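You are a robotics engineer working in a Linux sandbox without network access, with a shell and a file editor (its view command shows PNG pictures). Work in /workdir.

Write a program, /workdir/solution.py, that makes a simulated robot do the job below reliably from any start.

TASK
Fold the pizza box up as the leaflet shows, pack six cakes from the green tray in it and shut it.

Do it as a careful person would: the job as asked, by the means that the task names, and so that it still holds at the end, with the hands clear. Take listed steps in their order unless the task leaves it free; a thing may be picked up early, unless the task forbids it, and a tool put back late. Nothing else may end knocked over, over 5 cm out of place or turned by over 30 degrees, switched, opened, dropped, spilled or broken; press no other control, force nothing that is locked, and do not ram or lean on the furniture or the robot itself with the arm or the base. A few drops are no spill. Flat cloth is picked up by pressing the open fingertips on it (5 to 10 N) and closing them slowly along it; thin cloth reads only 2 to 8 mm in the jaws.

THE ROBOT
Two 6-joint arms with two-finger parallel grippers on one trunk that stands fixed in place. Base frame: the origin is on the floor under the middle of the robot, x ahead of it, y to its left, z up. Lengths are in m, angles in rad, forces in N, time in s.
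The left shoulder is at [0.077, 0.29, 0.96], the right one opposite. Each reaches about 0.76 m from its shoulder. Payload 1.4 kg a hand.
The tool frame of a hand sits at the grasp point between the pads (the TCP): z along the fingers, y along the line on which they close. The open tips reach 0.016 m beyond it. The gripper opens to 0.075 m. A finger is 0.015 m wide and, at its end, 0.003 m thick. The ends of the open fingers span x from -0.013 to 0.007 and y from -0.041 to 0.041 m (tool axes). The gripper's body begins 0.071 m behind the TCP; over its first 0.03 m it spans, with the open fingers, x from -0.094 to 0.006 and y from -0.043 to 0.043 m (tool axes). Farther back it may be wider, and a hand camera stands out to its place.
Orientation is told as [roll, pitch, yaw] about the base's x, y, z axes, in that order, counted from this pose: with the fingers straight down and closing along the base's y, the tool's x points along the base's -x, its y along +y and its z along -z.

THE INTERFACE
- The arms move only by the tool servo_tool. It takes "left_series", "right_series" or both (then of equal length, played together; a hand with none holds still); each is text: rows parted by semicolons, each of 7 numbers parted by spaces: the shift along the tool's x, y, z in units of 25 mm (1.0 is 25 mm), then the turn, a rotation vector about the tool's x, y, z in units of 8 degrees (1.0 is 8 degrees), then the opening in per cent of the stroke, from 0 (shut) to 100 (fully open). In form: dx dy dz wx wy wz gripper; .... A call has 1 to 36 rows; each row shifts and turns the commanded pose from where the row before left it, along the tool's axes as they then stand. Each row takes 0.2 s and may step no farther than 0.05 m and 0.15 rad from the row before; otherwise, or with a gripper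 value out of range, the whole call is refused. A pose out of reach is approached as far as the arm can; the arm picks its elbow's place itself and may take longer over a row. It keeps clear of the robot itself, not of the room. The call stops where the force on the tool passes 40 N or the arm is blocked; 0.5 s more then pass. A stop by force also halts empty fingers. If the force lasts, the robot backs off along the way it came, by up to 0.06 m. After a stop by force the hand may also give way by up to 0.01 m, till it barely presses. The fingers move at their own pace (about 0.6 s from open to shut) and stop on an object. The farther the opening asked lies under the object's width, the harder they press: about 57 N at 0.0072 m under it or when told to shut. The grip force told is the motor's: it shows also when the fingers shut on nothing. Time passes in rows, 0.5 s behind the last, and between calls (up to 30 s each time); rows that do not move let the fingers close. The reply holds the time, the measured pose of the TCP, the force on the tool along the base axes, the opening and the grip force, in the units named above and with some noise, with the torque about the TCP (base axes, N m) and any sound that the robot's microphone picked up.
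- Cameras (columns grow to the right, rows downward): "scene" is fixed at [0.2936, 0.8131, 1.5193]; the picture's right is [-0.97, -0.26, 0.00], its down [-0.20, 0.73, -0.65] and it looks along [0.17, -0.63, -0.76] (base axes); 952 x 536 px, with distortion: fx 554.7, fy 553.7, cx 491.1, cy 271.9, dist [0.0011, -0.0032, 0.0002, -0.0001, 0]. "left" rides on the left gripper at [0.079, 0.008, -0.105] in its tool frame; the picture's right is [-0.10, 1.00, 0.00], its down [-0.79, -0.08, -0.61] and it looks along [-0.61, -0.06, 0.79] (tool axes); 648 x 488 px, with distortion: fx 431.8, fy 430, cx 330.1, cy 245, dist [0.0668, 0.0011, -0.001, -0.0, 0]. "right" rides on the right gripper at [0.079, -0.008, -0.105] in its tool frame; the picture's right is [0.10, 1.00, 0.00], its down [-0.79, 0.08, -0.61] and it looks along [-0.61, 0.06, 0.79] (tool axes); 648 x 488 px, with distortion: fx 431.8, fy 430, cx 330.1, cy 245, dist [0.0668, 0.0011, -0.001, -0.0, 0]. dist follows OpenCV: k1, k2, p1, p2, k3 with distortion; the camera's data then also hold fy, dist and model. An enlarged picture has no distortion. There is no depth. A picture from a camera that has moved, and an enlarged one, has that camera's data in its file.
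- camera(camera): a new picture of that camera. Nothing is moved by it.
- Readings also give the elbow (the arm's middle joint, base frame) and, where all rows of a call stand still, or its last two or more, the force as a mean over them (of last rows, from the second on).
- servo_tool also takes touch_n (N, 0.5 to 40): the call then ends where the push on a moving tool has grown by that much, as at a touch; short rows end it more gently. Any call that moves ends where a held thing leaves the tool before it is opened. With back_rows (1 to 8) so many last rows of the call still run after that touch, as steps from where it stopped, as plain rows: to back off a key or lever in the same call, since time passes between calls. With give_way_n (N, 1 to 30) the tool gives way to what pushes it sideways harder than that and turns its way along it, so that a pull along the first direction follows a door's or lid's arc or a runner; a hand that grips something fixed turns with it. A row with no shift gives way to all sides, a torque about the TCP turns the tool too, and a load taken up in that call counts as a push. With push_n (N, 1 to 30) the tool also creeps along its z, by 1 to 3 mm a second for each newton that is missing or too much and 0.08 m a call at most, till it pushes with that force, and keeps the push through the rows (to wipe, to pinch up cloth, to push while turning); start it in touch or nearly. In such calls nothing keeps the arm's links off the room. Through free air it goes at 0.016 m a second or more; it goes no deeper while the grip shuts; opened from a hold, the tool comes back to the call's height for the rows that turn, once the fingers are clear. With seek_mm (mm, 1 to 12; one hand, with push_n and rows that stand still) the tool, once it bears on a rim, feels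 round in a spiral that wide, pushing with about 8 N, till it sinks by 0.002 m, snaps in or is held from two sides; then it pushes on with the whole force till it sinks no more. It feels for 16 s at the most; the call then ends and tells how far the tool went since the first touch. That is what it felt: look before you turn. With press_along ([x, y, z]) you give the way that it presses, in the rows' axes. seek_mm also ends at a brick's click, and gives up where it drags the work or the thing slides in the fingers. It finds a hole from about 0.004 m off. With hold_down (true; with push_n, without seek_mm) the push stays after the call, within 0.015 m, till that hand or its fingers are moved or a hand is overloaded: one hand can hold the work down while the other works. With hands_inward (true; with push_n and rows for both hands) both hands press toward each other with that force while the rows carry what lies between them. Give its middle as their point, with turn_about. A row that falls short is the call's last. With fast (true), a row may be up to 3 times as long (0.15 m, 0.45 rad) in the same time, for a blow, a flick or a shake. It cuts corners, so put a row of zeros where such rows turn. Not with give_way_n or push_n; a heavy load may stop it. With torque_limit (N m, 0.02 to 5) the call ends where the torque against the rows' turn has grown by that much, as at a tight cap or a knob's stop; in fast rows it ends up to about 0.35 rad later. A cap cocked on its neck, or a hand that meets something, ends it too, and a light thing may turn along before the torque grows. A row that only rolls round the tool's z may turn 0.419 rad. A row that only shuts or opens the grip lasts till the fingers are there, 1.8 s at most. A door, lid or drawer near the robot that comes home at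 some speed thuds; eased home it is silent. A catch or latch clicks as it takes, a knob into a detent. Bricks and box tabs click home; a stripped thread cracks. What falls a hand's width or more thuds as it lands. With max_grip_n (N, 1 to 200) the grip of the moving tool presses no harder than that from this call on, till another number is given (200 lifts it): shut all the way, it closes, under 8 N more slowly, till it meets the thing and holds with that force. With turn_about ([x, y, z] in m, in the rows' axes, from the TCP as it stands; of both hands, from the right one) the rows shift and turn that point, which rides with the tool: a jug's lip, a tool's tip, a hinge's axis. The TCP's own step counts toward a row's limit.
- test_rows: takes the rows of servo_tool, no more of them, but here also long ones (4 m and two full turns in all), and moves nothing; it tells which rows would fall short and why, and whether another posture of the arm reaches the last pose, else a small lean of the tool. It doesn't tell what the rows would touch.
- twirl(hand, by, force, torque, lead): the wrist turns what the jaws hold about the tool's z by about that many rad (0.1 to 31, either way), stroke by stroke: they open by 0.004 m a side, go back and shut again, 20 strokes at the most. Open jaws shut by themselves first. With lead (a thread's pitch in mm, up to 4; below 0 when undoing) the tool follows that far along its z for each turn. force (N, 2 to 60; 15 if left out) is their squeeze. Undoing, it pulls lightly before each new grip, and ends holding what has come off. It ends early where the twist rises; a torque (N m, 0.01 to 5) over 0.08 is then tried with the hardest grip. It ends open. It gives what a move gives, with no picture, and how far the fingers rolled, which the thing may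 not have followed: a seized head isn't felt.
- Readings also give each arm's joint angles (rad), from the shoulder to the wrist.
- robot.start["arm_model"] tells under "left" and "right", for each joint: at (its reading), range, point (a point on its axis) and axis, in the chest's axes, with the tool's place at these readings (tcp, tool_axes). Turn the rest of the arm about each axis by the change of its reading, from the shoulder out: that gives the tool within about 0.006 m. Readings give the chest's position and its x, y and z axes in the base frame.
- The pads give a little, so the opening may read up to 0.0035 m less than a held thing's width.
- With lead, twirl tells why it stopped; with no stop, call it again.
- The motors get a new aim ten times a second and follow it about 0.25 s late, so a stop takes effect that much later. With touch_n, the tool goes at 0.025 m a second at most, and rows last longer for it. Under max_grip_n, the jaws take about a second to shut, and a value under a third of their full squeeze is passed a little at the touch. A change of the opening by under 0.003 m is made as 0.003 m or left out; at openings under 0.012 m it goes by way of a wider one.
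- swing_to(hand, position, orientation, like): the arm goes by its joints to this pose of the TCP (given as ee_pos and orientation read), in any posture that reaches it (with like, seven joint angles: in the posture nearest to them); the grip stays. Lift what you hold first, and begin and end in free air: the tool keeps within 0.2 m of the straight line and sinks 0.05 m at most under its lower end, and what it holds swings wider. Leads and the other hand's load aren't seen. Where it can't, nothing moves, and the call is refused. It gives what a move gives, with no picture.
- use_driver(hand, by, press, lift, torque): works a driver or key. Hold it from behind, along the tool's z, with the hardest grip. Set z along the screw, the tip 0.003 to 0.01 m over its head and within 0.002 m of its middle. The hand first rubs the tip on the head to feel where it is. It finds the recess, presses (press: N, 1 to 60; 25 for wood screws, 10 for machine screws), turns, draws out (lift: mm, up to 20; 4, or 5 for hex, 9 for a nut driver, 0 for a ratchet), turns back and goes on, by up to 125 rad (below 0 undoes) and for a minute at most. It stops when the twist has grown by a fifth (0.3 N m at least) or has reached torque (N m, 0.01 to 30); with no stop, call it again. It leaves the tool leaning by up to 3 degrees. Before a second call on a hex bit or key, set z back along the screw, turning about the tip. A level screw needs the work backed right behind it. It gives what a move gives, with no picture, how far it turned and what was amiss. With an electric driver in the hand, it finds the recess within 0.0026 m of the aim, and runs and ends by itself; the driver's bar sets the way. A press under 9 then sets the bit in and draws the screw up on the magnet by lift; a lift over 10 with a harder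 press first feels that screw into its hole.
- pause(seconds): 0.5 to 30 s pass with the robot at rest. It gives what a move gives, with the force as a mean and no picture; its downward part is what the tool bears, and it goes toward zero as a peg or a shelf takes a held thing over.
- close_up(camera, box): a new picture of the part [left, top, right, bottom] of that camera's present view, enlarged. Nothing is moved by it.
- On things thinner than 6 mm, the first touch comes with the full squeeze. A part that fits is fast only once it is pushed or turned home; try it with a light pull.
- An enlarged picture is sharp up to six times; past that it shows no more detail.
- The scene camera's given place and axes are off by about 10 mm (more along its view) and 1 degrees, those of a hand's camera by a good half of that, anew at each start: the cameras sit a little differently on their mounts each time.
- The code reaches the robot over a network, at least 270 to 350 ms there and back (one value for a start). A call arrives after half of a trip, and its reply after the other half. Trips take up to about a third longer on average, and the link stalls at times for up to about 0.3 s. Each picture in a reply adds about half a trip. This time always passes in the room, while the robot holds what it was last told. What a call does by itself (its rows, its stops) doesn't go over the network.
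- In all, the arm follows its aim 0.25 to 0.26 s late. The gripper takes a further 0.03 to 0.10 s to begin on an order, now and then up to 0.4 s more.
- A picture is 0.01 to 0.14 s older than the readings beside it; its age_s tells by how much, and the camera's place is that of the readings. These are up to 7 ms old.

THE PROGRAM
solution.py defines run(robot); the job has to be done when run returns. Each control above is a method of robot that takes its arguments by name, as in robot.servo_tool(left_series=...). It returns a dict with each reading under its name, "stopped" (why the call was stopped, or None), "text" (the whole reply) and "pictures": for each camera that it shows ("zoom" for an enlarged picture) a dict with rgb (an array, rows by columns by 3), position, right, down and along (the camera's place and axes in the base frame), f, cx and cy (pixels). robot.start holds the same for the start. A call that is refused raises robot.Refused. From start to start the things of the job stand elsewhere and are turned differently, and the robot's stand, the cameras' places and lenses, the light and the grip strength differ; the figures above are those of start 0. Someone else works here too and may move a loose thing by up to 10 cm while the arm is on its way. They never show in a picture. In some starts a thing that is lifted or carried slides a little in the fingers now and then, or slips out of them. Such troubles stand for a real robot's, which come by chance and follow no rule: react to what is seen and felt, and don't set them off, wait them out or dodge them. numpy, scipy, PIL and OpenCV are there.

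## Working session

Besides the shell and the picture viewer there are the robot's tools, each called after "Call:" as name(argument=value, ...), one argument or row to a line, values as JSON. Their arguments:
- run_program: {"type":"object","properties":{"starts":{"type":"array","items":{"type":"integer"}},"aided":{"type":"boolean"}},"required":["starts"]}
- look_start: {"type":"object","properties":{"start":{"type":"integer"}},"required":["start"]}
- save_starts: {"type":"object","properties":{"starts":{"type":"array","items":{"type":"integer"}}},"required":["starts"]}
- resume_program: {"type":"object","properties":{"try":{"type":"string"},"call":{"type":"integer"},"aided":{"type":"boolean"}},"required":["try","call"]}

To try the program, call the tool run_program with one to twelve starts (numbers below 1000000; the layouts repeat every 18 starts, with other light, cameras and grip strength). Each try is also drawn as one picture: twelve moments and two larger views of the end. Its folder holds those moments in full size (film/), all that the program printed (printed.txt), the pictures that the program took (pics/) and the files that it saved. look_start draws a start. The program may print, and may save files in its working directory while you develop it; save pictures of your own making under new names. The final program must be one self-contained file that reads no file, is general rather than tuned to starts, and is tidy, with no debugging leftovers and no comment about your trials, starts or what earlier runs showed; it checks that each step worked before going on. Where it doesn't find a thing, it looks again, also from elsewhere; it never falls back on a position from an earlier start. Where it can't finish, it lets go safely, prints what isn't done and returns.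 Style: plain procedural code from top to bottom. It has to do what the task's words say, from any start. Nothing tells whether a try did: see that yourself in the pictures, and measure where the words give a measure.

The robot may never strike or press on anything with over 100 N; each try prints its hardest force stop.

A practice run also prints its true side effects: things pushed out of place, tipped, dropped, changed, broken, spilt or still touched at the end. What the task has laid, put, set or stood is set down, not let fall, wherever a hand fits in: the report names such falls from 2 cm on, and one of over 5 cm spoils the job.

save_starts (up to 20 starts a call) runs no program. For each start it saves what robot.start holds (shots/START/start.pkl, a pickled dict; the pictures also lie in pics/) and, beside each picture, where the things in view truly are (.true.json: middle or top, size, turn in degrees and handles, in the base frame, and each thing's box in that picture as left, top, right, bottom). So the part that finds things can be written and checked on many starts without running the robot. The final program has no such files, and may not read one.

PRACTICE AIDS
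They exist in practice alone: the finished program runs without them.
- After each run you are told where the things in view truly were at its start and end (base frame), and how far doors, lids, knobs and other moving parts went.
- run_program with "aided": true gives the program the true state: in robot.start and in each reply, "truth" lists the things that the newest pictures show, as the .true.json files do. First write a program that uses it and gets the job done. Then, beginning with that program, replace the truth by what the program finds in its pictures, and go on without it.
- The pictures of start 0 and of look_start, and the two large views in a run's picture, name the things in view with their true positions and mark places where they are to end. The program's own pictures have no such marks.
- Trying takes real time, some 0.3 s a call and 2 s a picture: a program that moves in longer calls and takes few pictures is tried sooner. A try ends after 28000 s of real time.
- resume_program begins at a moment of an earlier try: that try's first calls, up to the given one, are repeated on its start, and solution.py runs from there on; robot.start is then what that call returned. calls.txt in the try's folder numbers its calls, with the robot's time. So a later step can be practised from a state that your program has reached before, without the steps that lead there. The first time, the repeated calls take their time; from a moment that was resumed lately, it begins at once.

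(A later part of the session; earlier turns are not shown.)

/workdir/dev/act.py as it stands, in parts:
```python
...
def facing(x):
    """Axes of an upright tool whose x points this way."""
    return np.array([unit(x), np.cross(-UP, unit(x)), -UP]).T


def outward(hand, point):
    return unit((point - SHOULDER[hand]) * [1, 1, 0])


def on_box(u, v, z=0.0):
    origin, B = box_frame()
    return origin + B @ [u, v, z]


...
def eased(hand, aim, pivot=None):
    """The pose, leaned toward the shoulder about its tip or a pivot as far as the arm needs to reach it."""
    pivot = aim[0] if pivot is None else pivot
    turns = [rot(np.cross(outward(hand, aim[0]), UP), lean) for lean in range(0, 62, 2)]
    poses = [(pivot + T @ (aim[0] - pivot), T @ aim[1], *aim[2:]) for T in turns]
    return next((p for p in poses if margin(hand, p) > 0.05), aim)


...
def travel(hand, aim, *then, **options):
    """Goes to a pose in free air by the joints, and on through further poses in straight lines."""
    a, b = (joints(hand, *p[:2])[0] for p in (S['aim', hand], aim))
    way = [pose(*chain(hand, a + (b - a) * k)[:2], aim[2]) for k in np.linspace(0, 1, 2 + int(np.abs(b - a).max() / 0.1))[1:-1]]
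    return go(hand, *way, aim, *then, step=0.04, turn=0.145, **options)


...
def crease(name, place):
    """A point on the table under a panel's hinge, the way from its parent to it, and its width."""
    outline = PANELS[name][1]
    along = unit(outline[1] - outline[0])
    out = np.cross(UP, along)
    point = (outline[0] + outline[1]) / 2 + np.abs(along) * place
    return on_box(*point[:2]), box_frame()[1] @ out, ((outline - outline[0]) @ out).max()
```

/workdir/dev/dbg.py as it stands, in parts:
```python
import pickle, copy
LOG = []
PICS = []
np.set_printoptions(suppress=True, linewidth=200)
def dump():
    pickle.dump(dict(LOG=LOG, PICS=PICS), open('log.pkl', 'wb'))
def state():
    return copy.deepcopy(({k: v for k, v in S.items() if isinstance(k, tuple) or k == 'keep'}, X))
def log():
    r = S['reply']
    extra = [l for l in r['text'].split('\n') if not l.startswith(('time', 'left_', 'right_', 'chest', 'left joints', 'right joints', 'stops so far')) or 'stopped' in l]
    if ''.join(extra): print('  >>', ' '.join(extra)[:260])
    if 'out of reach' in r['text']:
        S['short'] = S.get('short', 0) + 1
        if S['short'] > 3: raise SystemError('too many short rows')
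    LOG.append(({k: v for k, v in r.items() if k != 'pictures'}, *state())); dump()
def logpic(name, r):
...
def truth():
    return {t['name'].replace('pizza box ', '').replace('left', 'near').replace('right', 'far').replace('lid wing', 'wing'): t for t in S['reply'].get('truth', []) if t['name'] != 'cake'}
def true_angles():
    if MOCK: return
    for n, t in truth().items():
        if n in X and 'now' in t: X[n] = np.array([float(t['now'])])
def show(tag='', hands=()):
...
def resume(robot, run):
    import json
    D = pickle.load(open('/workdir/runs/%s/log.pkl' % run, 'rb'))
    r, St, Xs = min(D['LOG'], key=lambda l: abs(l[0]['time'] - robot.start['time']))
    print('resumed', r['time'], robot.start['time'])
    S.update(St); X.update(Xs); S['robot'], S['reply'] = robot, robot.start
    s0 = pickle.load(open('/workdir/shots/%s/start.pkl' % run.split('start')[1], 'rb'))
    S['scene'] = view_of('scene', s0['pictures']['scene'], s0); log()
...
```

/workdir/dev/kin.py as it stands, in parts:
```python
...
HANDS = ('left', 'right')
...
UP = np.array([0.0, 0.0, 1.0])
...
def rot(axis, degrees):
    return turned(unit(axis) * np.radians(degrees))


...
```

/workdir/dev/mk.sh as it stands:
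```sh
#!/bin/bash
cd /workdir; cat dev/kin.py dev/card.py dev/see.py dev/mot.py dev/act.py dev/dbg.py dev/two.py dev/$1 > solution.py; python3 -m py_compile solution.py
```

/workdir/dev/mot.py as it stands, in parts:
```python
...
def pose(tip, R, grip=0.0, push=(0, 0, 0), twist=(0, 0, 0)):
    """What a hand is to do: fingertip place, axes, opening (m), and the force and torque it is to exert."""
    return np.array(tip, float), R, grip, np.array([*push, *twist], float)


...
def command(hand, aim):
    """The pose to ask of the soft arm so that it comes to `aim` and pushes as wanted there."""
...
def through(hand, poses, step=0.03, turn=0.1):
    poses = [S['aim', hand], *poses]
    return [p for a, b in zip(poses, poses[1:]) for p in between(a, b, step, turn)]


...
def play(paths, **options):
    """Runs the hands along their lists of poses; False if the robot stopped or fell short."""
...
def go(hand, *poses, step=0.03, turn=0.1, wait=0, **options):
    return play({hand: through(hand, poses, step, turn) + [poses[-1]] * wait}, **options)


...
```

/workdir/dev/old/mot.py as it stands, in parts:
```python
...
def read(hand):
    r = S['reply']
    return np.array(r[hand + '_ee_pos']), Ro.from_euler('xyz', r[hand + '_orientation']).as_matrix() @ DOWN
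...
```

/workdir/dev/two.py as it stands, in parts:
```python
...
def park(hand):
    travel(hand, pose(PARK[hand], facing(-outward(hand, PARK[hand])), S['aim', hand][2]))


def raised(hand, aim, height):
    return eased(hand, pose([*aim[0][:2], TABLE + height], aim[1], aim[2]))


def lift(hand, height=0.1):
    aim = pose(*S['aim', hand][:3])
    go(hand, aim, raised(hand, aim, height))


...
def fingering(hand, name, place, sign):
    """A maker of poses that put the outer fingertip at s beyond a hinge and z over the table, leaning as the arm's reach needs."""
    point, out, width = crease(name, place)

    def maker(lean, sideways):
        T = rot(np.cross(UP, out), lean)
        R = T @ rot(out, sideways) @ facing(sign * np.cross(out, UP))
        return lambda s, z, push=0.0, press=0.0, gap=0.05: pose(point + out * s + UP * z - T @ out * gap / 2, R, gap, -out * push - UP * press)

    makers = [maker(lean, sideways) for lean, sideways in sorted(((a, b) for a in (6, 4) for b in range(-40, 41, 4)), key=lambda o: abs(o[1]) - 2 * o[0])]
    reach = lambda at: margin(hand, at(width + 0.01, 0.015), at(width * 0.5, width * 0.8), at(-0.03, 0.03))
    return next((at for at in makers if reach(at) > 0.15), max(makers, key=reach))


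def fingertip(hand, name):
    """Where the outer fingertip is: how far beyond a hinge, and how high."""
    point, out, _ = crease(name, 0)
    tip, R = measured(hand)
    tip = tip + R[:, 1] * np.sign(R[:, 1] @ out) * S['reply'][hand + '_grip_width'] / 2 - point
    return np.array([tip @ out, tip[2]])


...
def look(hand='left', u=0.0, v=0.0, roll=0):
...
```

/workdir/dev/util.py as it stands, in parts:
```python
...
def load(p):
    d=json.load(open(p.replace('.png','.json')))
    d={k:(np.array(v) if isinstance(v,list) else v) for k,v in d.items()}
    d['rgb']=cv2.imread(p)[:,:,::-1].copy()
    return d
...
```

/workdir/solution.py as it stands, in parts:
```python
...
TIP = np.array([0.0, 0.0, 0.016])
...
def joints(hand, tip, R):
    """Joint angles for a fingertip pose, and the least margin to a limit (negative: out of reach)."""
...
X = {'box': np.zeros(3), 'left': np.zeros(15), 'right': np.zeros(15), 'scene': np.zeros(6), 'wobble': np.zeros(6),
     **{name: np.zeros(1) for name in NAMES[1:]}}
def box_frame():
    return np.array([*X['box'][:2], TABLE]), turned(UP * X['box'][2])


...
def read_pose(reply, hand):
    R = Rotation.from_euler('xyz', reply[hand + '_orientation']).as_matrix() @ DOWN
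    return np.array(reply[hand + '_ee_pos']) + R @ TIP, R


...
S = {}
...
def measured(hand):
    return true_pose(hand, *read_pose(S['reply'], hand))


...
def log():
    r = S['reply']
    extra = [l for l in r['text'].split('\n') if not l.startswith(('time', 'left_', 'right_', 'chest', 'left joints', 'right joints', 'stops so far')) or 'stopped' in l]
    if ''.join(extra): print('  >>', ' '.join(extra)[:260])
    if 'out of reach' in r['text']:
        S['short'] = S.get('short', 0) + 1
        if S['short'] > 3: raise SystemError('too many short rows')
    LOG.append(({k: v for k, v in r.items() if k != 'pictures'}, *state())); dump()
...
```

View /tmp/a.png

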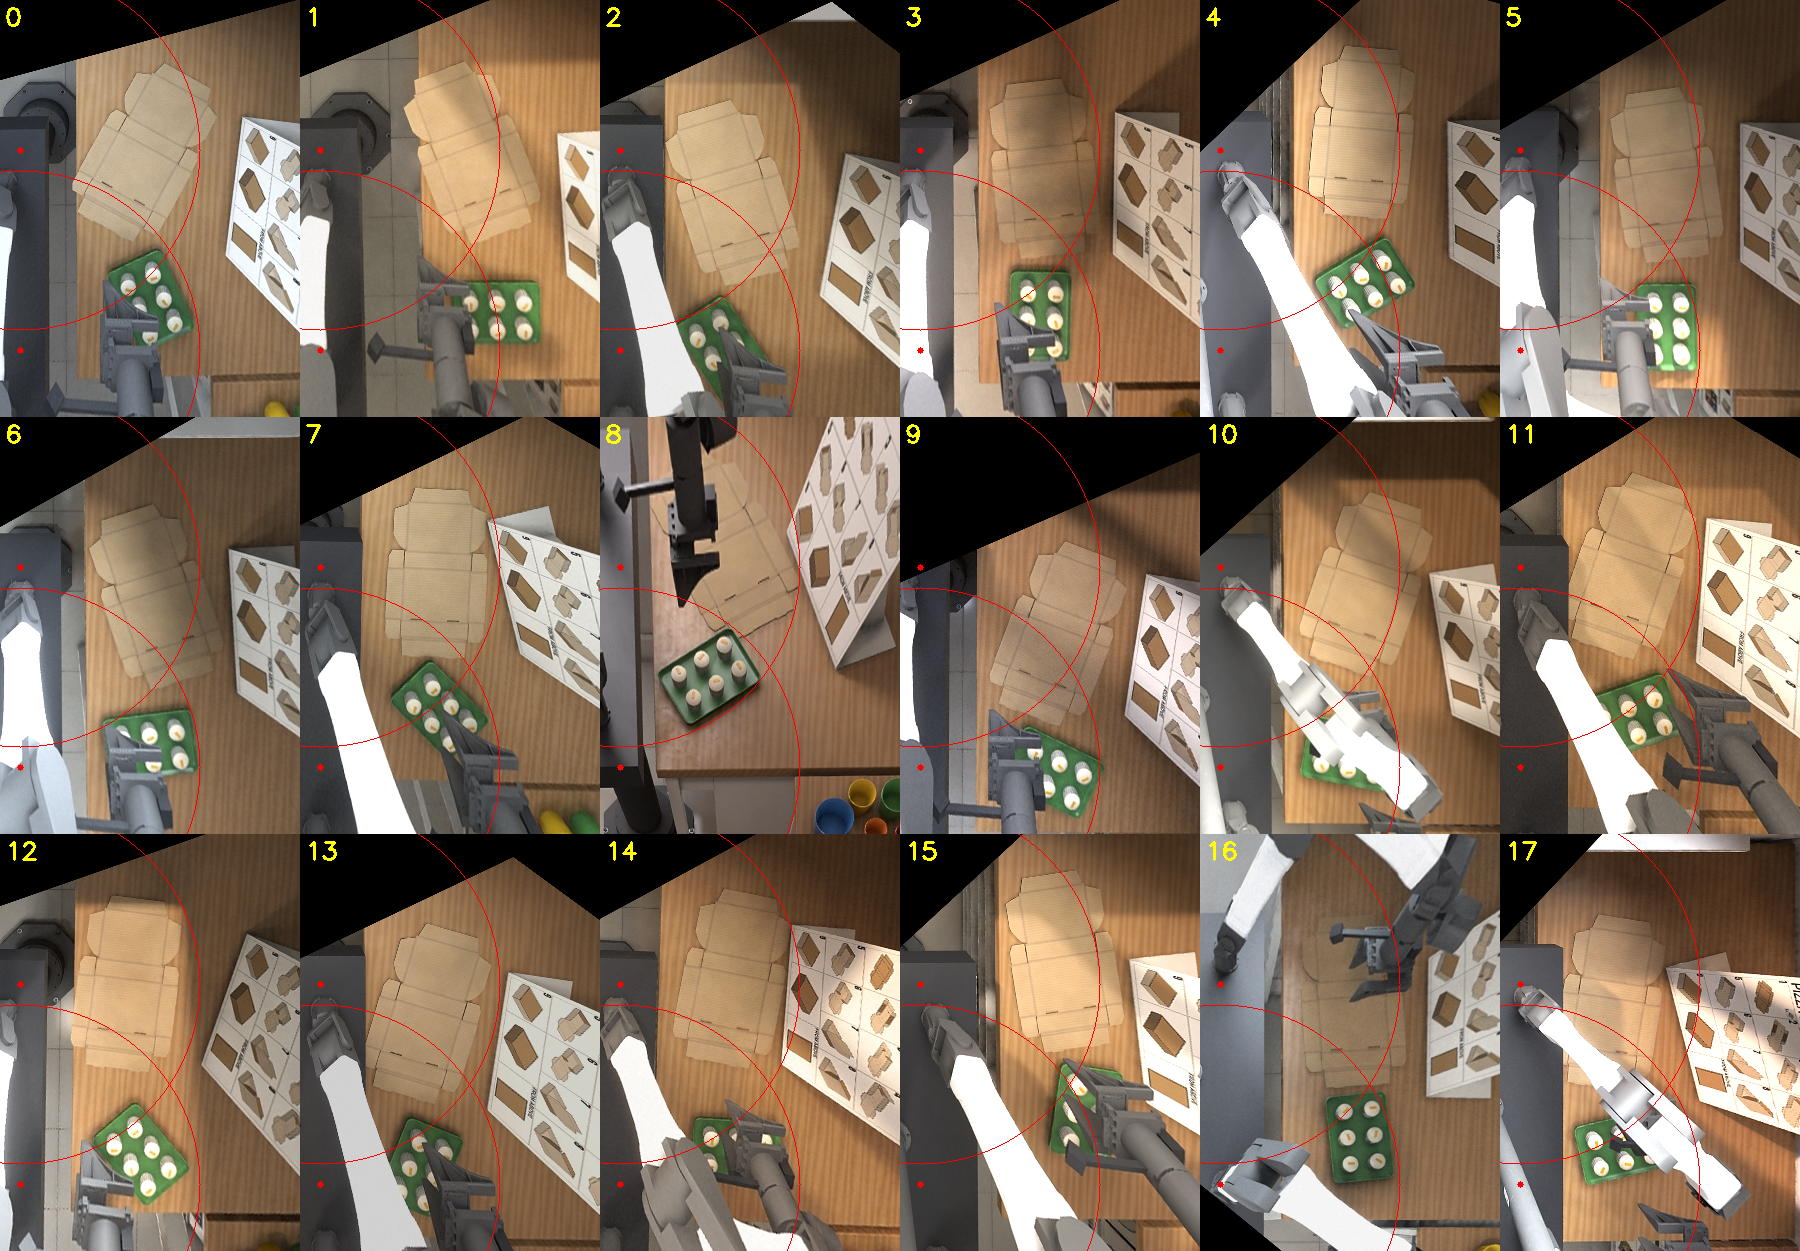

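```bash
cd /workdir; cat > dev/e13.py <<'EOF'


def both(paths, step=0.03, turn=0.1, wait=0):
    paths = {hand: through(hand, poses, step, turn) for hand, poses in paths.items()}
    n = max(map(len, paths.values()))
    return play({hand: [path[k * len(path) // n] for k in range(n)] + path[-1:] * wait for hand, path in paths.items()})


def squeeze(force, top, step, chunk):
    names = {'right': 'near side', 'left': 'far side'}; width = 0.051
    finger = {'right': fingering('right', 'near side', -0.02, -1), 'left': fingering('left', 'far side', -0.02, 1)}
    each = lambda *ways, **k: both({hand: [finger[hand](*way) for way in ways] for hand in HANDS}, **k)
    A = lambda h: truth().get(names[h], {}).get('now', 0)
    tips = lambda: ' '.join('%.0f,%.1f/%.1f' % (*(fingertip(h, names[h]) * 1000), A(h)) for h in ('right', 'left'))
    for hand in HANDS:
        travel(hand, finger[hand](width + 0.012, 0.04))
    each((width + 0.009, 0.012), (width + 0.009, 0), (width + 0.009, 0, 0, 3), step=0.01, wait=1); o = [tips()]
    each((width, 0, 3, 2), (width - 0.002, 0, 6, 2), (width - 0.004, 0, force, 2), step=0.003, wait=2); o.append(tips())
    ways = [(width - 0.004, 0, force, p) for p in (1, 0, -1)]
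    ways += [(width * np.cos(a) - 0.004, width * np.sin(a), force * np.cos(a - t), force * np.sin(a - t)) for a in np.radians(np.arange(0, top, step)) for t in [min(2.5, 1.2 + a * 6) / force]]
    for i in range(0, len(ways), chunk):
        play({hand: [finger[hand](*way) for way in ways[i:i + chunk]] for hand in HANDS}); o.append(tips())
    z = ways[-1][1]
    each((ways[-1][0], z, 2, 0), (width + 0.012, z), step=0.008); o.append(tips())
    print('N', force, step, '|', ' | '.join(o)); show()


def run(robot):
    resume(robot, '024_start3'); true_angles()
    squeeze(13, 9, 1.5, 3); squeeze(16, 9, 1.5, 9); squeeze(13, 9, 3, 9); squeeze(10, 9, 1.5, 9); squeeze(13, 40, 2, 5)
EOF
sh dev/mk.sh e13.py && python3 dev/mock.py 3 46 | grep -v '^N' | sort | uniq -c
```

```text
      5 - 
      1 mock: time 205 calls 36 pics 0
      1 resumed 128.9 128.9
```

Call:
resume_program(
  try="024_start3",
  call=47,
  aided=true,
)

```text
start 3: the program ran to its end; ended at 207 s after 36 calls; force stops 0; side effects: none; picture: runs/032_start3/film.png
truly, at the start (base frame, m): pizza box middle [0.435, 0.186, 0.741], turned 6.0 degrees; cake middle [0.452, -0.251, 0.758], turned -1.0 degrees; pizza box inside top [0.435, 0.188, 0.743], turned 6.0 degrees; cake middle [0.454, -0.173, 0.758], turned -1.0 degrees; cake middle [0.376, -0.093, 0.758], turned -1.0 degrees; cake middle [0.374, -0.171, 0.758], turned -1.0 degrees; cake middle [0.372, -0.249, 0.758], turned -1.0 degrees; cake middle [0.456, -0.095, 0.758], turned -1.0 degrees; green tray middle [0.414, -0.172, 0.747], turned -1.0 degrees; pizza box left front ear middle [0.32, 0.066, 0.741], turned to -0.0 degrees (shut 90.0, open 0.0); pizza box left side middle [0.308, 0.173, 0.741], turned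 to 0.0 degrees (shut 90.0, open 0.0); pizza box front wall middle [0.446, 0.08, 0.741], turned to -0.0 degrees (shut 90.0, open 0.0); pizza box wall top middle [0.449, 0.051, 0.741], turned to -0.0 degrees (shut 90.0, open 0.0); pizza box left back ear middle [0.297, 0.279, 0.741], turned to 0.0 degrees (shut 90.0, open 0.0); pizza box inner wall middle [0.452, 0.023, 0.741], turned to -0.0 degrees (shut 90.0, open 0.0); pizza box back wall middle [0.424, 0.293, 0.741], turned to -0.0 degrees (shut 90.0, open 0.0)
truly, at the end (base frame, m): pizza box middle [0.404, 0.239, 0.741], turned 7.0 degrees; cake middle [0.452, -0.251, 0.758], turned -1.0 degrees; pizza box inside top [0.404, 0.241, 0.743], turned 7.0 degrees; cake middle [0.454, -0.173, 0.758], turned -1.0 degrees; cake middle [0.374, -0.171, 0.758], turned -1.0 degrees; cake middle [0.372, -0.249, 0.758], turned -1.0 degrees; cake middle [0.456, -0.095, 0.758], turned -1.0 degrees; pizza box right side middle [0.53, 0.254, 0.742], turned to 0.5 degrees (shut 90.0, open 0.0); pizza box left side middle [0.277, 0.224, 0.742], turned to 0.1 degrees (shut 90.0, open 0.0); pizza box left front ear middle [0.29, 0.117, 0.742], turned to 0.2 degrees (shut 90.0, open 0.0); pizza box right front ear middle [0.542, 0.147, 0.742], turned to 0.5 degrees (shut 90.0, open 0.0); pizza box front wall middle [0.416, 0.132, 0.742], turned to 0.0 degrees (shut 90.0, open 0.0); pizza box right back ear middle [0.518, 0.36, 0.742], turned to 0.5 degrees (shut 90.0, open 0.0); pizza box left back ear middle [0.265, 0.33, 0.742], turned to 0.3 degrees (shut 90.0, open 0.0); pizza box wall top middle [0.42, 0.104, 0.742], turned to 0.0 degrees (shut 90.0, open 0.0); pizza box inner wall middle [0.423, 0.076, 0.742], turned to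 0.0 degrees (shut 90.0, open 0.0)
truly, parts that move: pizza box left front ear turns from 90 (shut) to 0 (open) degrees: -0 at the start, -0 to 0.3 on the way, 0.2 at the end; pizza box left side turns from 90 (shut) to 0 (open) degrees: 0 at the start, -0.1 to 0.4 on the way, 0.1 at the end; pizza box front wall turns from 90 (shut) to 0 (open) degrees: -0 at the start, -0 to 0.3 on the way, 0 at the end; pizza box wall top turns from 90 (shut) to 0 (open) degrees: -0 at the start, -0 to -0 on the way, 0 at the end; pizza box left back ear turns from 90 (shut) to 0 (open) degrees: 0 at the start, 0 to 0.6 on the way, 0.3 at the end; pizza box inner wall turns from 90 (shut) to 0 (open) degrees: -0 at the start, -0 to -0 on the way, 0 at the end; pizza box back wall turns from 90 (shut) to 0 (open) degrees: -0 at the start, -0.1 to -0 on the way, 0 at the end; pizza box left lid wing turns from 90 (shut) to 0 (open) degrees: 0.1 at the start, 0.1 to 0.1 on the way, 0.1 at the end
resumed 128.9 129.3
  >> taken
  >> stopped in row 3 (right hand): the arm was blocked (hand on something outside); the commanded pose is now the measured one
N 13 1.5 | 63,5.2/0.4 58,-1.8/0.4 | 44,5.2/-0.1 44,-1.8/0.1 | 44,6.4/-0.1 44,0.4/0.1 | 57,5.7/0.0 61,3.7/0.1 | -61,35.5/-0.0 -63,16.1/-0.0 | 43,6.6/-0.0 43,8.1/-0.0
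 t=151 box [0.446, 0.247] 10.0/0 
  >> left hand out of reach, approached as far as the arm can: row 9 (row 9: joint 4 at its end (1 is at the shoulder); short by 0.005 m and 0.035 rad)
N 16 1.5 | 46,4.7/-0.0 38,1.2/0.0 | -77,38.3/0.1 -93,4.7/0.3 | -88,57.9/0.1 -96,5.1/0.3 | 42,6.9/0.1 42,2.5/0.3
 t=164 box [0.468, 0.247] 12.0/0 
N 13 3 | 45,4.8/0.1 48,0.5/0.3 | -56,28.0/0.1 -37,2.0/0.3 | -66,46.0/0.1 -65,5.3/0.3 | 38,6.8/0.2 43,2.1/0.3
 t=175 box [0.464, 0.239] 13.0/0 
N 10 1.5 | 46,4.6/0.2 50,0.2/0.3 | -3,6.5/0.2 10,1.3/0.4 | -43,40.5/0.1 -41,3.4/0.4 | 42,6.6/0.1 43,2.0/0.5
 t=188 box [0.473, 0.241] 12.0/0 FFE=1
N 13 2 | 45,4.7/0.1 46,0.5/0.5 | -56,26.1/0.1 -42,2.2/0.5 | -65,38.1/0.1 -58,3.4/0.5 | -65,47.3/0.1 -68,4.2/0.5 | -60,42.2/0.1 -75,4.0/0.5 | -56,39.1/0.1 -83,4.7/0.5 | -52,37.7/0.1 -86,4.7/0.5 | 51,24.3/0.1 54,23.5/0.5
 t=206 box [0.404, 0.239] 7.0/0
```

```bash
cd /workdir; cat > /tmp/b.py <<'EOF'
import pickle,numpy as np,glob,sys
exec(open('solution.py').read())
for run in sorted(glob.glob('runs/0[12]*')+glob.glob('runs/03*')):
    try: D=pickle.load(open(run+'/log.pkl','rb'))
    except: continue
    mx={}
    for i,l in enumerate(D['LOG']):
        if len(l)!=3: continue
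        r,St,Xs=l
        for h in HANDS:
            if ('sent',h) not in St: continue
            a,A=St['sent',h]; b,B=read_pose(r,h)
            d=np.linalg.norm(a-A@TIP-b+B@TIP); w=np.linalg.norm(Rotation.from_matrix(A.T@B).as_rotvec())
            if r['stopped']:
                if h in r['text'].split('\n')[0] or h in str(r['stopped']): print(run,i,h,'STOP',str(r['stopped'])[:60],'d %.0f w %.2f'%(d*1000,w))
            elif 'out of reach' not in r['text']:
                mx['d']=max(mx.get('d',0),d); mx['w']=max(mx.get('w',0),w)
    print(run,{k:round(v,3) for k,v in mx.items()})
EOF
python3 /tmp/b.py 2>&1 | tail -32; sed -n 52,58p runs/032_start3/calls.txt | cut -c1-420
```

```text
Traceback (most recent call last):
  File "/tmp/b.py", line 7, in <module>
    for i,l in enumerate(D['LOG']):
                         ~^^^^^^^
TypeError: list indices must be integers or slices, not str
52 145.4 s servo_tool
53 147.3 s servo_tool
54 148.8 s servo_tool
55 151.2 s servo_tool
56 152.3 s servo_tool
57 153.4 s servo_tool
58 155.6 s servo_tool
```

```bash
cd /workdir; sed -i "s/    mx={}/    mx={}\n    if not isinstance(D,dict): continue/" /tmp/b.py; python3 /tmp/b.py 2>&1 | tail -30; python3 - <<'EOF'
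import pickle,numpy as np
exec(open('solution.py').read())
D=pickle.load(open('runs/032_start3/log.pkl','rb'))
for i,(r,St,Xs) in enumerate(D['LOG'][3:7]):
    S.update(St); X.update(Xs); S['reply']=r
    for h in HANDS:
        o,B=box_frame(); p,R=measured(h); a=S['aim',h]
        q=joints(h,*read_pose(r,h))[0]; qc=joints(h,*St['sent',h])[0]
        print(i,h, np.round(B.T@(p-o)*1000,1), 'F',np.round(B.T@r[h+'_wrist_force'],1), 'dq',np.round((qc-q)*1000), np.round(q,2), np.round(B.T@(St['sent',h][0]-read_pose(r,h)[0])*1000))
print(r['text'][:400])
EOF
```

```text
runs/015_start3 {'d': np.float64(0.006), 'w': np.float64(0.024)}
runs/016_start3 27 left STOP stopped in row 4 (left hand): the force on the tool passed i d 41 w 0.16
runs/016_start3 {'d': np.float64(0.097), 'w': np.float64(0.307)}
runs/017_start3 {'d': np.float64(0.122), 'w': np.float64(0.374)}
runs/018_start3 {'d': np.float64(0.122), 'w': np.float64(0.393)}
runs/019_start3 {'d': np.float64(0.119), 'w': np.float64(0.368)}
runs/020_start3 {'d': np.float64(0.09), 'w': np.float64(0.245)}
runs/021_start3 10 right STOP stopped in row 10 (right hand): the arm was blocked (hand on d 152 w 0.43
runs/021_start3 {'d': np.float64(0.08), 'w': np.float64(0.231)}
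runs/023_start3 {'d': np.float64(0.108), 'w': np.float64(0.296)}
runs/024_start3 {'d': np.float64(0.097), 'w': np.float64(0.246)}
runs/025_start3 26 right STOP stopped in row 4 (right hand): the force on the tool passed  d 95 w 0.24
runs/025_start3 {'d': np.float64(0.096), 'w': np.float64(0.252)}
runs/026_start3 {'d': np.float64(0.088), 'w': np.float64(0.239)}
runs/027_start3 19 left STOP stopped in row 6 (left hand): the force on the tool passed i d 64 w 0.02
runs/027_start3 {'d': np.float64(0.094), 'w': np.float64(0.249)}
runs/028_start3 {'d': np.float64(0.078), 'w': np.float64(0.24)}
runs/029_start3 {'d': np.float64(0.094), 'w': np.float64(0.299)}
runs/030_start3 {'d': np.float64(0.077), 'w': np.float64(0.213)}
runs/031_start3 {'d': np.float64(0.091), 'w': np.float64(0.268)}
runs/032_start3 6 right STOP stopped in row 3 (right hand): the arm was blocked (hand on  d 120 w 0.40
runs/032_start3 {'d': np.float64(0.103), 'w': np.float64(0.413)}
0 left [134.7 -20.8   1. ] F [-4.7  0.5  4.6] dq [  2.  30.  13. -16.   4.  -7.] [-0.06  1.2   0.84  1.19  0.   -1.68] [ -6.   3. -18.]
0 right [-139.4  -20.4    7.7] F [-0.1  0.   6. ] dq [-4. 53.  3. 21. -6. -5.] [ 1.11  0.92  1.44  0.26  0.25 -0.53] [ -7. -17. -30.]
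1 left [120.3 -23.8   1. ] F [15.3 -1.4  2.2] dq [-19.  34.  59. 316. -26.  48.] [-0.07  1.13  0.99  1.12 -0.01 -1.69] [-107.    7.    1.]
1 right [-120.3  -24.6    8.1] F [-13.8  -2.9   5.1] dq [ -74.   24.  -45. -158. -185.  -66.] [ 1.08  0.95  1.37  0.31  0.23 -0.55] [93. -7. 20.]
2 left [120.5 -23.9   3.1] F [16.5 -0.9 -1.3] dq [-19.  26.  41. 327. -38.  51.] [-0.07  1.12  1.    1.11 -0.01 -1.69] [-102.    4.    7.]
2 right [-120.2  -23.2    9.2] F [-14.6  -2.    0.5] dq [ -73.    2.  -48. -192. -188.  -68.] [ 1.08  0.95  1.36  0.32  0.24 -0.55] [101.   3.  39.]
3 left [137.9 -23.9   4.8] F [-0.8  0.4 -1.3] dq [-21.  23.  44. 402. -51.  65.] [-0.07  1.12  0.99  1.06  0.01 -1.7 ] [-123.    5.   10.]
3 right [-133.2  -24.6    7. ] F [-0.  -0.4  1.7] dq [ -75.  -19.  -48. -216. -232.  -78.] [ 1.09  0.95  1.36  0.35  0.28 -0.54] [115.   6.  52.]
time: 147.3
left_ee_pos: [0.5533, 0.2244, 0.7617]
left_orientation: [0.028, -0.009, 1.635]
left_wrist_force: [-0.8, 0.3, -1.3]
left_wrist_torque: [0.04, -0.1, 0.09]
left_grip_width: 0.05
left_grip_force: 0.1
left_joint angles: [0.066, 1.115, 0.0, 0.993, 1.061, 1.576, 1.702]
left_elbow: [0.316, 0.2831, 1.0761]
right_ee_pos: [0.2864, 0.1836, 0.7617]
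right_orientation: [-0.026, -0.552, 1.7]
right_wri
```

```bash
cd /workdir; cat > /tmp/b.py <<'EOF'
import pickle,numpy as np,glob,sys
exec(open('solution.py').read())
for run in sorted(glob.glob('runs/01[6-9]*')+glob.glob('runs/0[23]*')):
    try: D=pickle.load(open(run+'/log.pkl','rb'))
    except: continue
    if not isinstance(D,dict) or '030' in run: continue
    mx={h:np.zeros(8) for h in HANDS}
    for i,l in enumerate(D['LOG']):
        r,St,Xs=l
        for h in HANDS:
            if ('sent',h) not in St: continue
            a,A=St['sent',h]; b,B=read_pose(r,h)
            e=np.r_[np.abs(joints(h,a,A)[0]-joints(h,b,B)[0]),np.linalg.norm(a-A@TIP-b+B@TIP),np.linalg.norm(Rotation.from_matrix(A.T@B).as_rotvec())]
            if r['stopped']:
                if h in str(r['stopped']): print('   STOP',i,h,str(r['stopped'])[15:60],np.round(e*1000))
            elif 'out of reach' not in r['text']: mx[h]=np.maximum(mx[h],e)
        if r['stopped'] and '032' in run: break
    print(run[5:8],*(np.round(mx[h]*1000).astype(int) for h in HANDS))
EOF
python3 /tmp/b.py
```

```text
   STOP 27 left 4 (left hand): the force on the tool passed i [ 16.  81.  23.   4. 125.   7.  41. 161.]
016 [ 27 126  77 223 163  49  97 307] [1 1 1 1 0 1 0 2]
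017 [ 12  97  73 198  83  45 122 374] [0 0 1 1 0 0 0 0]
018 [ 12 112  69 223 171  47 122 393] [1 0 1 1 0 2 0 2]
019 [ 15 110  57 208 179  60 119 368] [1 1 1 1 0 2 0 2]
020 [ 11 102  51 194  85  48  90 245] [1 0 1 1 0 2 0 2]
   STOP 10 right 10 (right hand): the arm was blocked (hand on [  4. 150.  77. 194. 104.  30. 152. 434.]
021 [ 11 109  68 160  82  16  80 231] [ 40  42  50 109  69  36  37  99]
023 [ 30 113  64 210  72  27  81 274] [ 42 114  55 128 114  23 108 296]
024 [ 10 100  56 162  68  31  74 240] [ 11 127  49  91  96  25  97 246]
   STOP 26 right 4 (right hand): the force on the tool passed  [ 18. 119.  22.  51. 137.  23.  95. 238.]
025 [ 13 104  59 212  72  33  77 233] [ 40 119  48  96 112  31  96 252]
026 [ 12 104  61 197  67  30  75 239] [ 39 108  43 117 102  37  88 217]
   STOP 19 left 6 (left hand): the force on the tool passed i [ 20. 336. 522. 177.  15.  28.  64.  17.]
027 [ 18 103  62 212  64  39  75 249] [ 52 135 108 100 156  73  94 234]
028 [  4 104  61  57  73  12  77 228] [ 65  91  58 116 127  49  78 240]
029 [ 16 110  71 227  63  34  94 299] [ 49 111  35 108 127  44  84 194]
031 [  7 100  64  80  70  13  80 250] [ 66  56  51 137 169  55  91 268]
   STOP 6 right 3 (right hand): the arm was blocked (hand on  [ 75.  19.  48. 216. 232.  78. 120. 404.]
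032 [ 19  34  59 327  38  51 101 413] [ 74  53  48 192 188  68 103 338]
```

```bash
cd /workdir; python3 - <<'EOF'
s=open('dev/dbg.py').read()
s=s.replace("    LOG.append(({k","    if r['stopped'] and STRICT:\n        LOG.append(({k: v for k, v in r.items() if k != 'pictures'}, *state())); dump(); raise SystemError('stopped')\n    LOG.append(({k").replace("LOG = []","LOG = []\nSTRICT = True")
open('dev/dbg.py','w').write(s)
EOF
cat > dev/e14.py <<'EOF'


def trial(hand, name, place, sign, force, lean, side, dig=0, pre=0, top=10.5):
    point, out, width = crease(name, place)
    T = rot(np.cross(UP, out), lean); R = T @ rot(out, side) @ facing(sign * np.cross(out, UP)); gap = 0.07 if lean < 6 else 0.05
    at = lambda s, z, push=0, press=0: pose(point + out * s + UP * z - T @ out * gap / 2, R, gap, -out * push - UP * press)
    A = lambda: truth().get(name, {}).get('now', 0)
    travel(hand, at(width + 0.012, 0.025)); o = []
    go(hand, at(width + 0.005, 0.012), at(width + 0.005, 0), at(width + 0.005, 0, 0, 4), step=0.006, wait=1)
    for cycle in range(2 if pre else 1):
        go(hand, at(width - 0.003, 0, 3, 3), at(width - 0.003, 0, force, 2), step=0.004, wait=2)
        if dig:
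            go(hand, at(width - 0.003, 0, force, dig), wait=2); o.append('dug %.1f' % (fingertip(hand, name)[1] * 1000)); go(hand, at(width - 0.003, 0, force, 2))
        t1 = fingertip(hand, name); o.append('s %.1f z %.1f A%.1f:' % (*(t1 * 1000), A()))
        z = 0.008
        for k in range(10):
            play({hand: [at(width - 0.003, z + 0.002 * (i + 1), force, 2) for i in range(2)]}); z += 0.004
            t = (fingertip(hand, name) - t1) * 1000
            if t[1] > 2: o.append('%.1f/%.1f' % (t[1], A()))
            if t[0] < -10: o.append('OFF'); break
            if A() > (pre if pre and cycle == 0 else top): break
        if pre and cycle == 0:
            play({hand: [at(width - 0.003, z * k, force * k - 3 * (1 - k), 2) for k in np.linspace(1, 0.3, 12)]})
            go(hand, at(width + 0.004, 0, 0, 4), step=0.006, wait=1); o.append('| set %.1f' % A())
    print('N', force, 'L', lean, side, 'dig', dig, '|', ' '.join(o))
    go(hand, at(width - 0.003 + t[0] / 1000 * (t[0] < -10), z, 0, 0), at(width + 0.012, 0.025), step=0.01)


def run(robot):
    resume(robot, '024_start3'); true_angles()
    point = on_box(0.055, 0.005, 0.003); aim = pose(point, rot(UP, 80) @ facing(-outward('left', point)))
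    travel('left', raised('left', aim, 0.1), raised('left', aim, 0.018)); go('left', aim, pose(*aim[:3], -UP * 12), pose(*aim[:3], box_frame()[1] @ [-3, 0, -17]), step=0.006)
    point, out, _ = crease('near side', -0.02)
    travel('right', pose(point + out * 0.045 + UP * 0.06, rot(out, -24) @ facing(-np.cross(out, UP)), 0.05))
    t = lambda *a, **k: trial('right', 'near side', -0.02, -1, *a, **k)
    t(5, 6, -24); t(5, 6, -24, dig=13); t(5, 4, -24, dig=13); t(5, 10, -24, dig=13); t(5, 6, -24, pre=2.5); t(5, 4, -24, pre=2.5); t(5, 12, -24, pre=2.5); t(5, 6, -24, pre=2.5, dig=13); show('end')
EOF
sh dev/mk.sh e14.py && python3 dev/mock.py 3 46 | grep -v '^N' | sort | uniq -c
```

```text
      1 - end
      1 mock: time 406 calls 177 pics 0
      1 resumed 128.9 128.9
```

Call:
resume_program(
  try="024_start3",
  call=47,
  aided=true,
)

```text
start 3: the program ran to its end; ended at 323 s after 111 calls; force stops 0; side effects: cake box is still touched; picture: runs/033_start3/film.png
truly, at the start (base frame, m): pizza box middle [0.435, 0.186, 0.741], turned 6.0 degrees; cake middle [0.452, -0.251, 0.758], turned -1.0 degrees; pizza box inside top [0.435, 0.188, 0.743], turned 6.0 degrees; cake middle [0.454, -0.173, 0.758], turned -1.0 degrees; cake middle [0.376, -0.093, 0.758], turned -1.0 degrees; cake middle [0.374, -0.171, 0.758], turned -1.0 degrees; cake middle [0.372, -0.249, 0.758], turned -1.0 degrees; cake middle [0.456, -0.095, 0.758], turned -1.0 degrees; green tray middle [0.414, -0.172, 0.747], turned -1.0 degrees; pizza box left front ear middle [0.32, 0.066, 0.741], turned to -0.0 degrees (shut 90.0, open 0.0); pizza box left side middle [0.308, 0.173, 0.741], turned to 0.0 degrees (shut 90.0, open 0.0); pizza box front wall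 middle [0.446, 0.08, 0.741], turned to -0.0 degrees (shut 90.0, open 0.0); pizza box wall top middle [0.449, 0.051, 0.741], turned to -0.0 degrees (shut 90.0, open 0.0); pizza box left back ear middle [0.297, 0.279, 0.741], turned to 0.0 degrees (shut 90.0, open 0.0); pizza box inner wall middle [0.452, 0.023, 0.741], turned to -0.0 degrees (shut 90.0, open 0.0); pizza box back wall middle [0.424, 0.293, 0.741], turned to -0.0 degrees (shut 90.0, open 0.0)
truly, at the end (base frame, m): pizza box middle [0.417, 0.233, 0.741], turned 8.0 degrees; pizza box inside top [0.417, 0.234, 0.743], turned 8.0 degrees; cake middle [0.456, -0.095, 0.758], turned -1.0 degrees; pizza box left side middle [0.291, 0.216, 0.742], turned to 0.5 degrees (shut 90.0, open 0.0); pizza box right side middle [0.543, 0.249, 0.742], turned to 0.3 degrees (shut 90.0, open 0.0); pizza box left front ear middle [0.305, 0.109, 0.742], turned to 0.1 degrees (shut 90.0, open 0.0); pizza box back wall middle [0.403, 0.339, 0.741], turned to 0.1 degrees (shut 90.0, open 0.0); pizza box front wall middle [0.431, 0.126, 0.742], turned to 0.0 degrees (shut 90.0, open 0.0); pizza box right back ear middle [0.529, 0.355, 0.742], turned to 0.2 degrees (shut 90.0, open 0.0); pizza box right front ear middle [0.557, 0.143, 0.742], turned to 0.1 degrees (shut 90.0, open 0.0); pizza box left back ear middle [0.277, 0.322, 0.742], turned to 0.3 degrees (shut 90.0, open 0.0); pizza box wall top middle [0.435, 0.098, 0.742], turned to -0.0 degrees (shut 90.0, open 0.0); pizza box inner wall middle [0.439, 0.07, 0.742], turned to -0.0 degrees (shut 90.0, open 0.0); pizza box lid middle [0.39, 0.44, 0.742], turned to -0.0 degrees (shut 90.0, open 0.0); pizza box right lid wing middle [0.505, 0.459, 0.742], turned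 to 0.0 degrees (shut 90.0, open 0.0); pizza box left lid wing middle [0.273, 0.428, 0.742], turned to 0.1 degrees (shut 90.0, open 0.0)
truly, parts that move: pizza box left front ear turns from 90 (shut) to 0 (open) degrees: -0 at the start, -0 to 0.2 on the way, 0.1 at the end; pizza box left side turns from 90 (shut) to 0 (open) degrees: 0 at the start, 0 to 7.8 on the way, 0.5 at the end; pizza box front wall turns from 90 (shut) to 0 (open) degrees: -0 at the start, -0 to 0.1 on the way, 0 at the end; pizza box wall top turns from 90 (shut) to 0 (open) degrees: -0 at the start, -0 to -0 on the way, -0 at the end; pizza box left back ear turns from 90 (shut) to 0 (open) degrees: 0 at the start, 0 to 0.3 on the way, 0.3 at the end; pizza box inner wall turns from 90 (shut) to 0 (open) degrees: -0 at the start, -0 to -0 on the way, -0 at the end; pizza box back wall turns from 90 (shut) to 0 (open) degrees: -0 at the start, -0 to 0.1 on the way, 0.1 at the end; pizza box left lid wing turns from 90 (shut) to 0 (open) degrees: 0.1 at the start, 0.1 to 0.1 on the way, 0.1 at the end
resumed 128.9 129.3
  >> taken
N 5 L 6 -24 dig 0 | s 46.5 z 4.1 A0.2: 2.4/0.9 4.9/3.8 8.0/0.7 OFF
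N 5 L 6 -24 dig 13 | dug 1.4 s 46.4 z 4.3 A0.0: 3.8/2.7 5.3/4.2 12.4/0.7 OFF
N 5 L 4 -24 dig 13 | dug 1.1 s 46.4 z 3.7 A0.6: 2.0/0.8 3.1/2.3 5.9/5.4 7.5/7.1 19.6/0.2 OFF
N 5 L 10 -24 dig 13 | dug 2.1 s 46.4 z 4.6 A0.0: 3.1/1.7 5.7/4.3 18.3/0.8 OFF
N 5 L 6 -24 dig 0 | s 46.3 z 4.1 A0.6: 2.9/1.9 5.2/4.6 | set 0.0 s 46.7 z 3.9 A0.0: 2.4/0.8 2.3/0.9 3.8/2.3 5.8/4.4 8.1/0.6 OFF
N 5 L 4 -24 dig 0 | s 46.5 z 3.8 A0.6: 4.6/4.8 | set 0.6 s 46.4 z 3.6 A0.6: 2.6/1.8 3.3/2.6 4.0/2.9 6.2/5.5 8.7/7.8 18.3/0.1 OFF
N 5 L 12 -24 dig 0 | s 46.5 z 4.8 A-0.0: 4.4/2.9 | set 0.3 s 46.6 z 4.3 A0.3: 2.2/0.9 3.8/2.3 5.9/3.8 17.5/0.9 OFF
N 5 L 6 -24 dig 13 | dug 1.5 s 46.0 z 4.2 A0.7: 2.8/2.0 5.4/5.1 | set 1.3 dug 1.3 s 46.2 z 4.0 A1.2: 2.6/2.3 2.4/2.4 2.8/2.5 4.2/3.8 7.9/2.4 21.8/0.5 OFF
end t=322 box [0.417, 0.233] 8.0/0
```

```bash
cd /workdir; cat > dev/e15.py <<'EOF'


def press_at(hand, u, v, lean, roll, against, force=17):
    point = on_box(u, v, 0.003); out = outward(hand, point)
    aim = eased(hand, pose(point, rot(np.cross(out, UP), lean) @ rot(UP, roll) @ facing(-out)))
    travel(hand, raised(hand, aim, 0.1), raised(hand, aim, 0.018))
    force = min(force, 0.95 / np.linalg.norm(command(hand, pose(*aim[:3], -UP * 10))[0] - command(hand, aim)[0]))
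    go(hand, aim, pose(*aim[:3], -UP * force * 0.7), pose(*aim[:3], box_frame()[1] @ [against, 0, -force]), step=0.006)


def line(hand, name, *more):
    out = crease(name, 0)[1]; F = S['reply'][hand + '_wrist_force']; T = truth()
    print('  ', np.round(fingertip(hand, name) * 1000), 'F %.1f %.1f' % (F @ out, F[2]), 'NS', T.get('near side', {}).get('now'), 'FS', T.get('far side', {}).get('now'), 'tilt', T.get('pizza box', {}).get('tilt'), *more)


def run(robot):
    resume(robot, '024_start3'); true_angles()
    press_at('right', -0.118, -0.02, 25, -80, 3)
    at = fingering('left', 'far side', -0.02, 1); W = 0.051; N = 7
    travel('left', at(W + 0.009, 0.06))
    go('left', at(W + 0.009, 0.012), at(W + 0.009, 0), at(W + 0.009, 0, 0, 3), at(W - 0.003, 0, 3, 2), at(W - 0.003, 0, N, 2), step=0.005, wait=2); line('left', 'far side')
    arc = lambda a, t: at(-0.203 + 0.251 * np.cos(a), 0.251 * np.sin(a), N * np.cos(a) + t * np.sin(a), N * np.sin(a) - t * np.cos(a))
    way = [at(W - 0.003, 0, N, 0)] + [arc(a, 1.2) for a in np.radians([0, 1, 2, 3, 4.5, 6, 8, 10, 12, 14, 16, 18, 20, 22, 24, 26, 28, 30, 32])]
    for i in range(0, len(way), 4):
        play({'left': way[i:i + 4]}); line('left', 'far side')
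    play({'left': [arc(a, 0.5) for a in np.radians(np.linspace(30, 8, 8))]}); line('left', 'far side')
    go('left', at(W - 0.003, 0.03), at(W + 0.012, 0.03), step=0.01); lift('left'); lift('right'); park('right'); look('left')
    travel('left', raised('left', pose(on_box(0.15, 0.05), facing(-box_frame()[1][:, 1])), 0.12))
    press_at('right', -0.05, -0.04, 20, -80, 5)
    at = fingering('left', 'far side', -0.02, 1); N = 11
    travel('left', at(W + 0.009, 0.06))
    go('left', at(W + 0.009, 0.012), at(W + 0.009, 0), at(W + 0.009, 0, 0, 3), at(W - 0.003, 0, 3, 2), at(W - 0.003, 0, N, 2), step=0.005, wait=2); line('left', 'far side')
    arc = lambda a, n, t: at((W - 0.004) * np.cos(a), W * np.sin(a), n * np.cos(a) + t * np.sin(a), n * np.sin(a) - t * np.cos(a))
    way = [at(W - 0.003, 0, N, 0)] + [arc(np.radians(a), N * np.cos(np.radians(a)), min(4, 0.5 + 0.29 * a)) for a in np.arange(0, 61, 2)]
    for i in range(0, len(way), 4):
        play({'left': way[i:i + 4]}); line('left', 'far side')
    go('left', at(0.03, 0.045, 2), at(0.065, 0.04), step=0.012); line('left', 'far side')
    lift('left'); lift('right'); park('right'); look('left')
EOF
sed -i 's/for a in (6, 4) for b/for a in (4,) for b/; s/press=0.0, gap=0.05: pose/press=0.0, gap=0.07: pose/' dev/two.py
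sh dev/mk.sh e15.py && python3 dev/mock.py 3 46 | grep -v '^   ' | sort | uniq -c
```

```text
      1 - look [412.  228.6   6.7] 0.85
      1 - look [412.3 229.1   6.6] 0.85
      1 CLOSE 15 at 0/8
      1 CLOSE 2 at 14/17
      1 CLOSE 22 at 6/18
      3 PLATE right 7
      1 mock: time 219 calls 33 pics 2
      1 resumed 128.9 128.9
```

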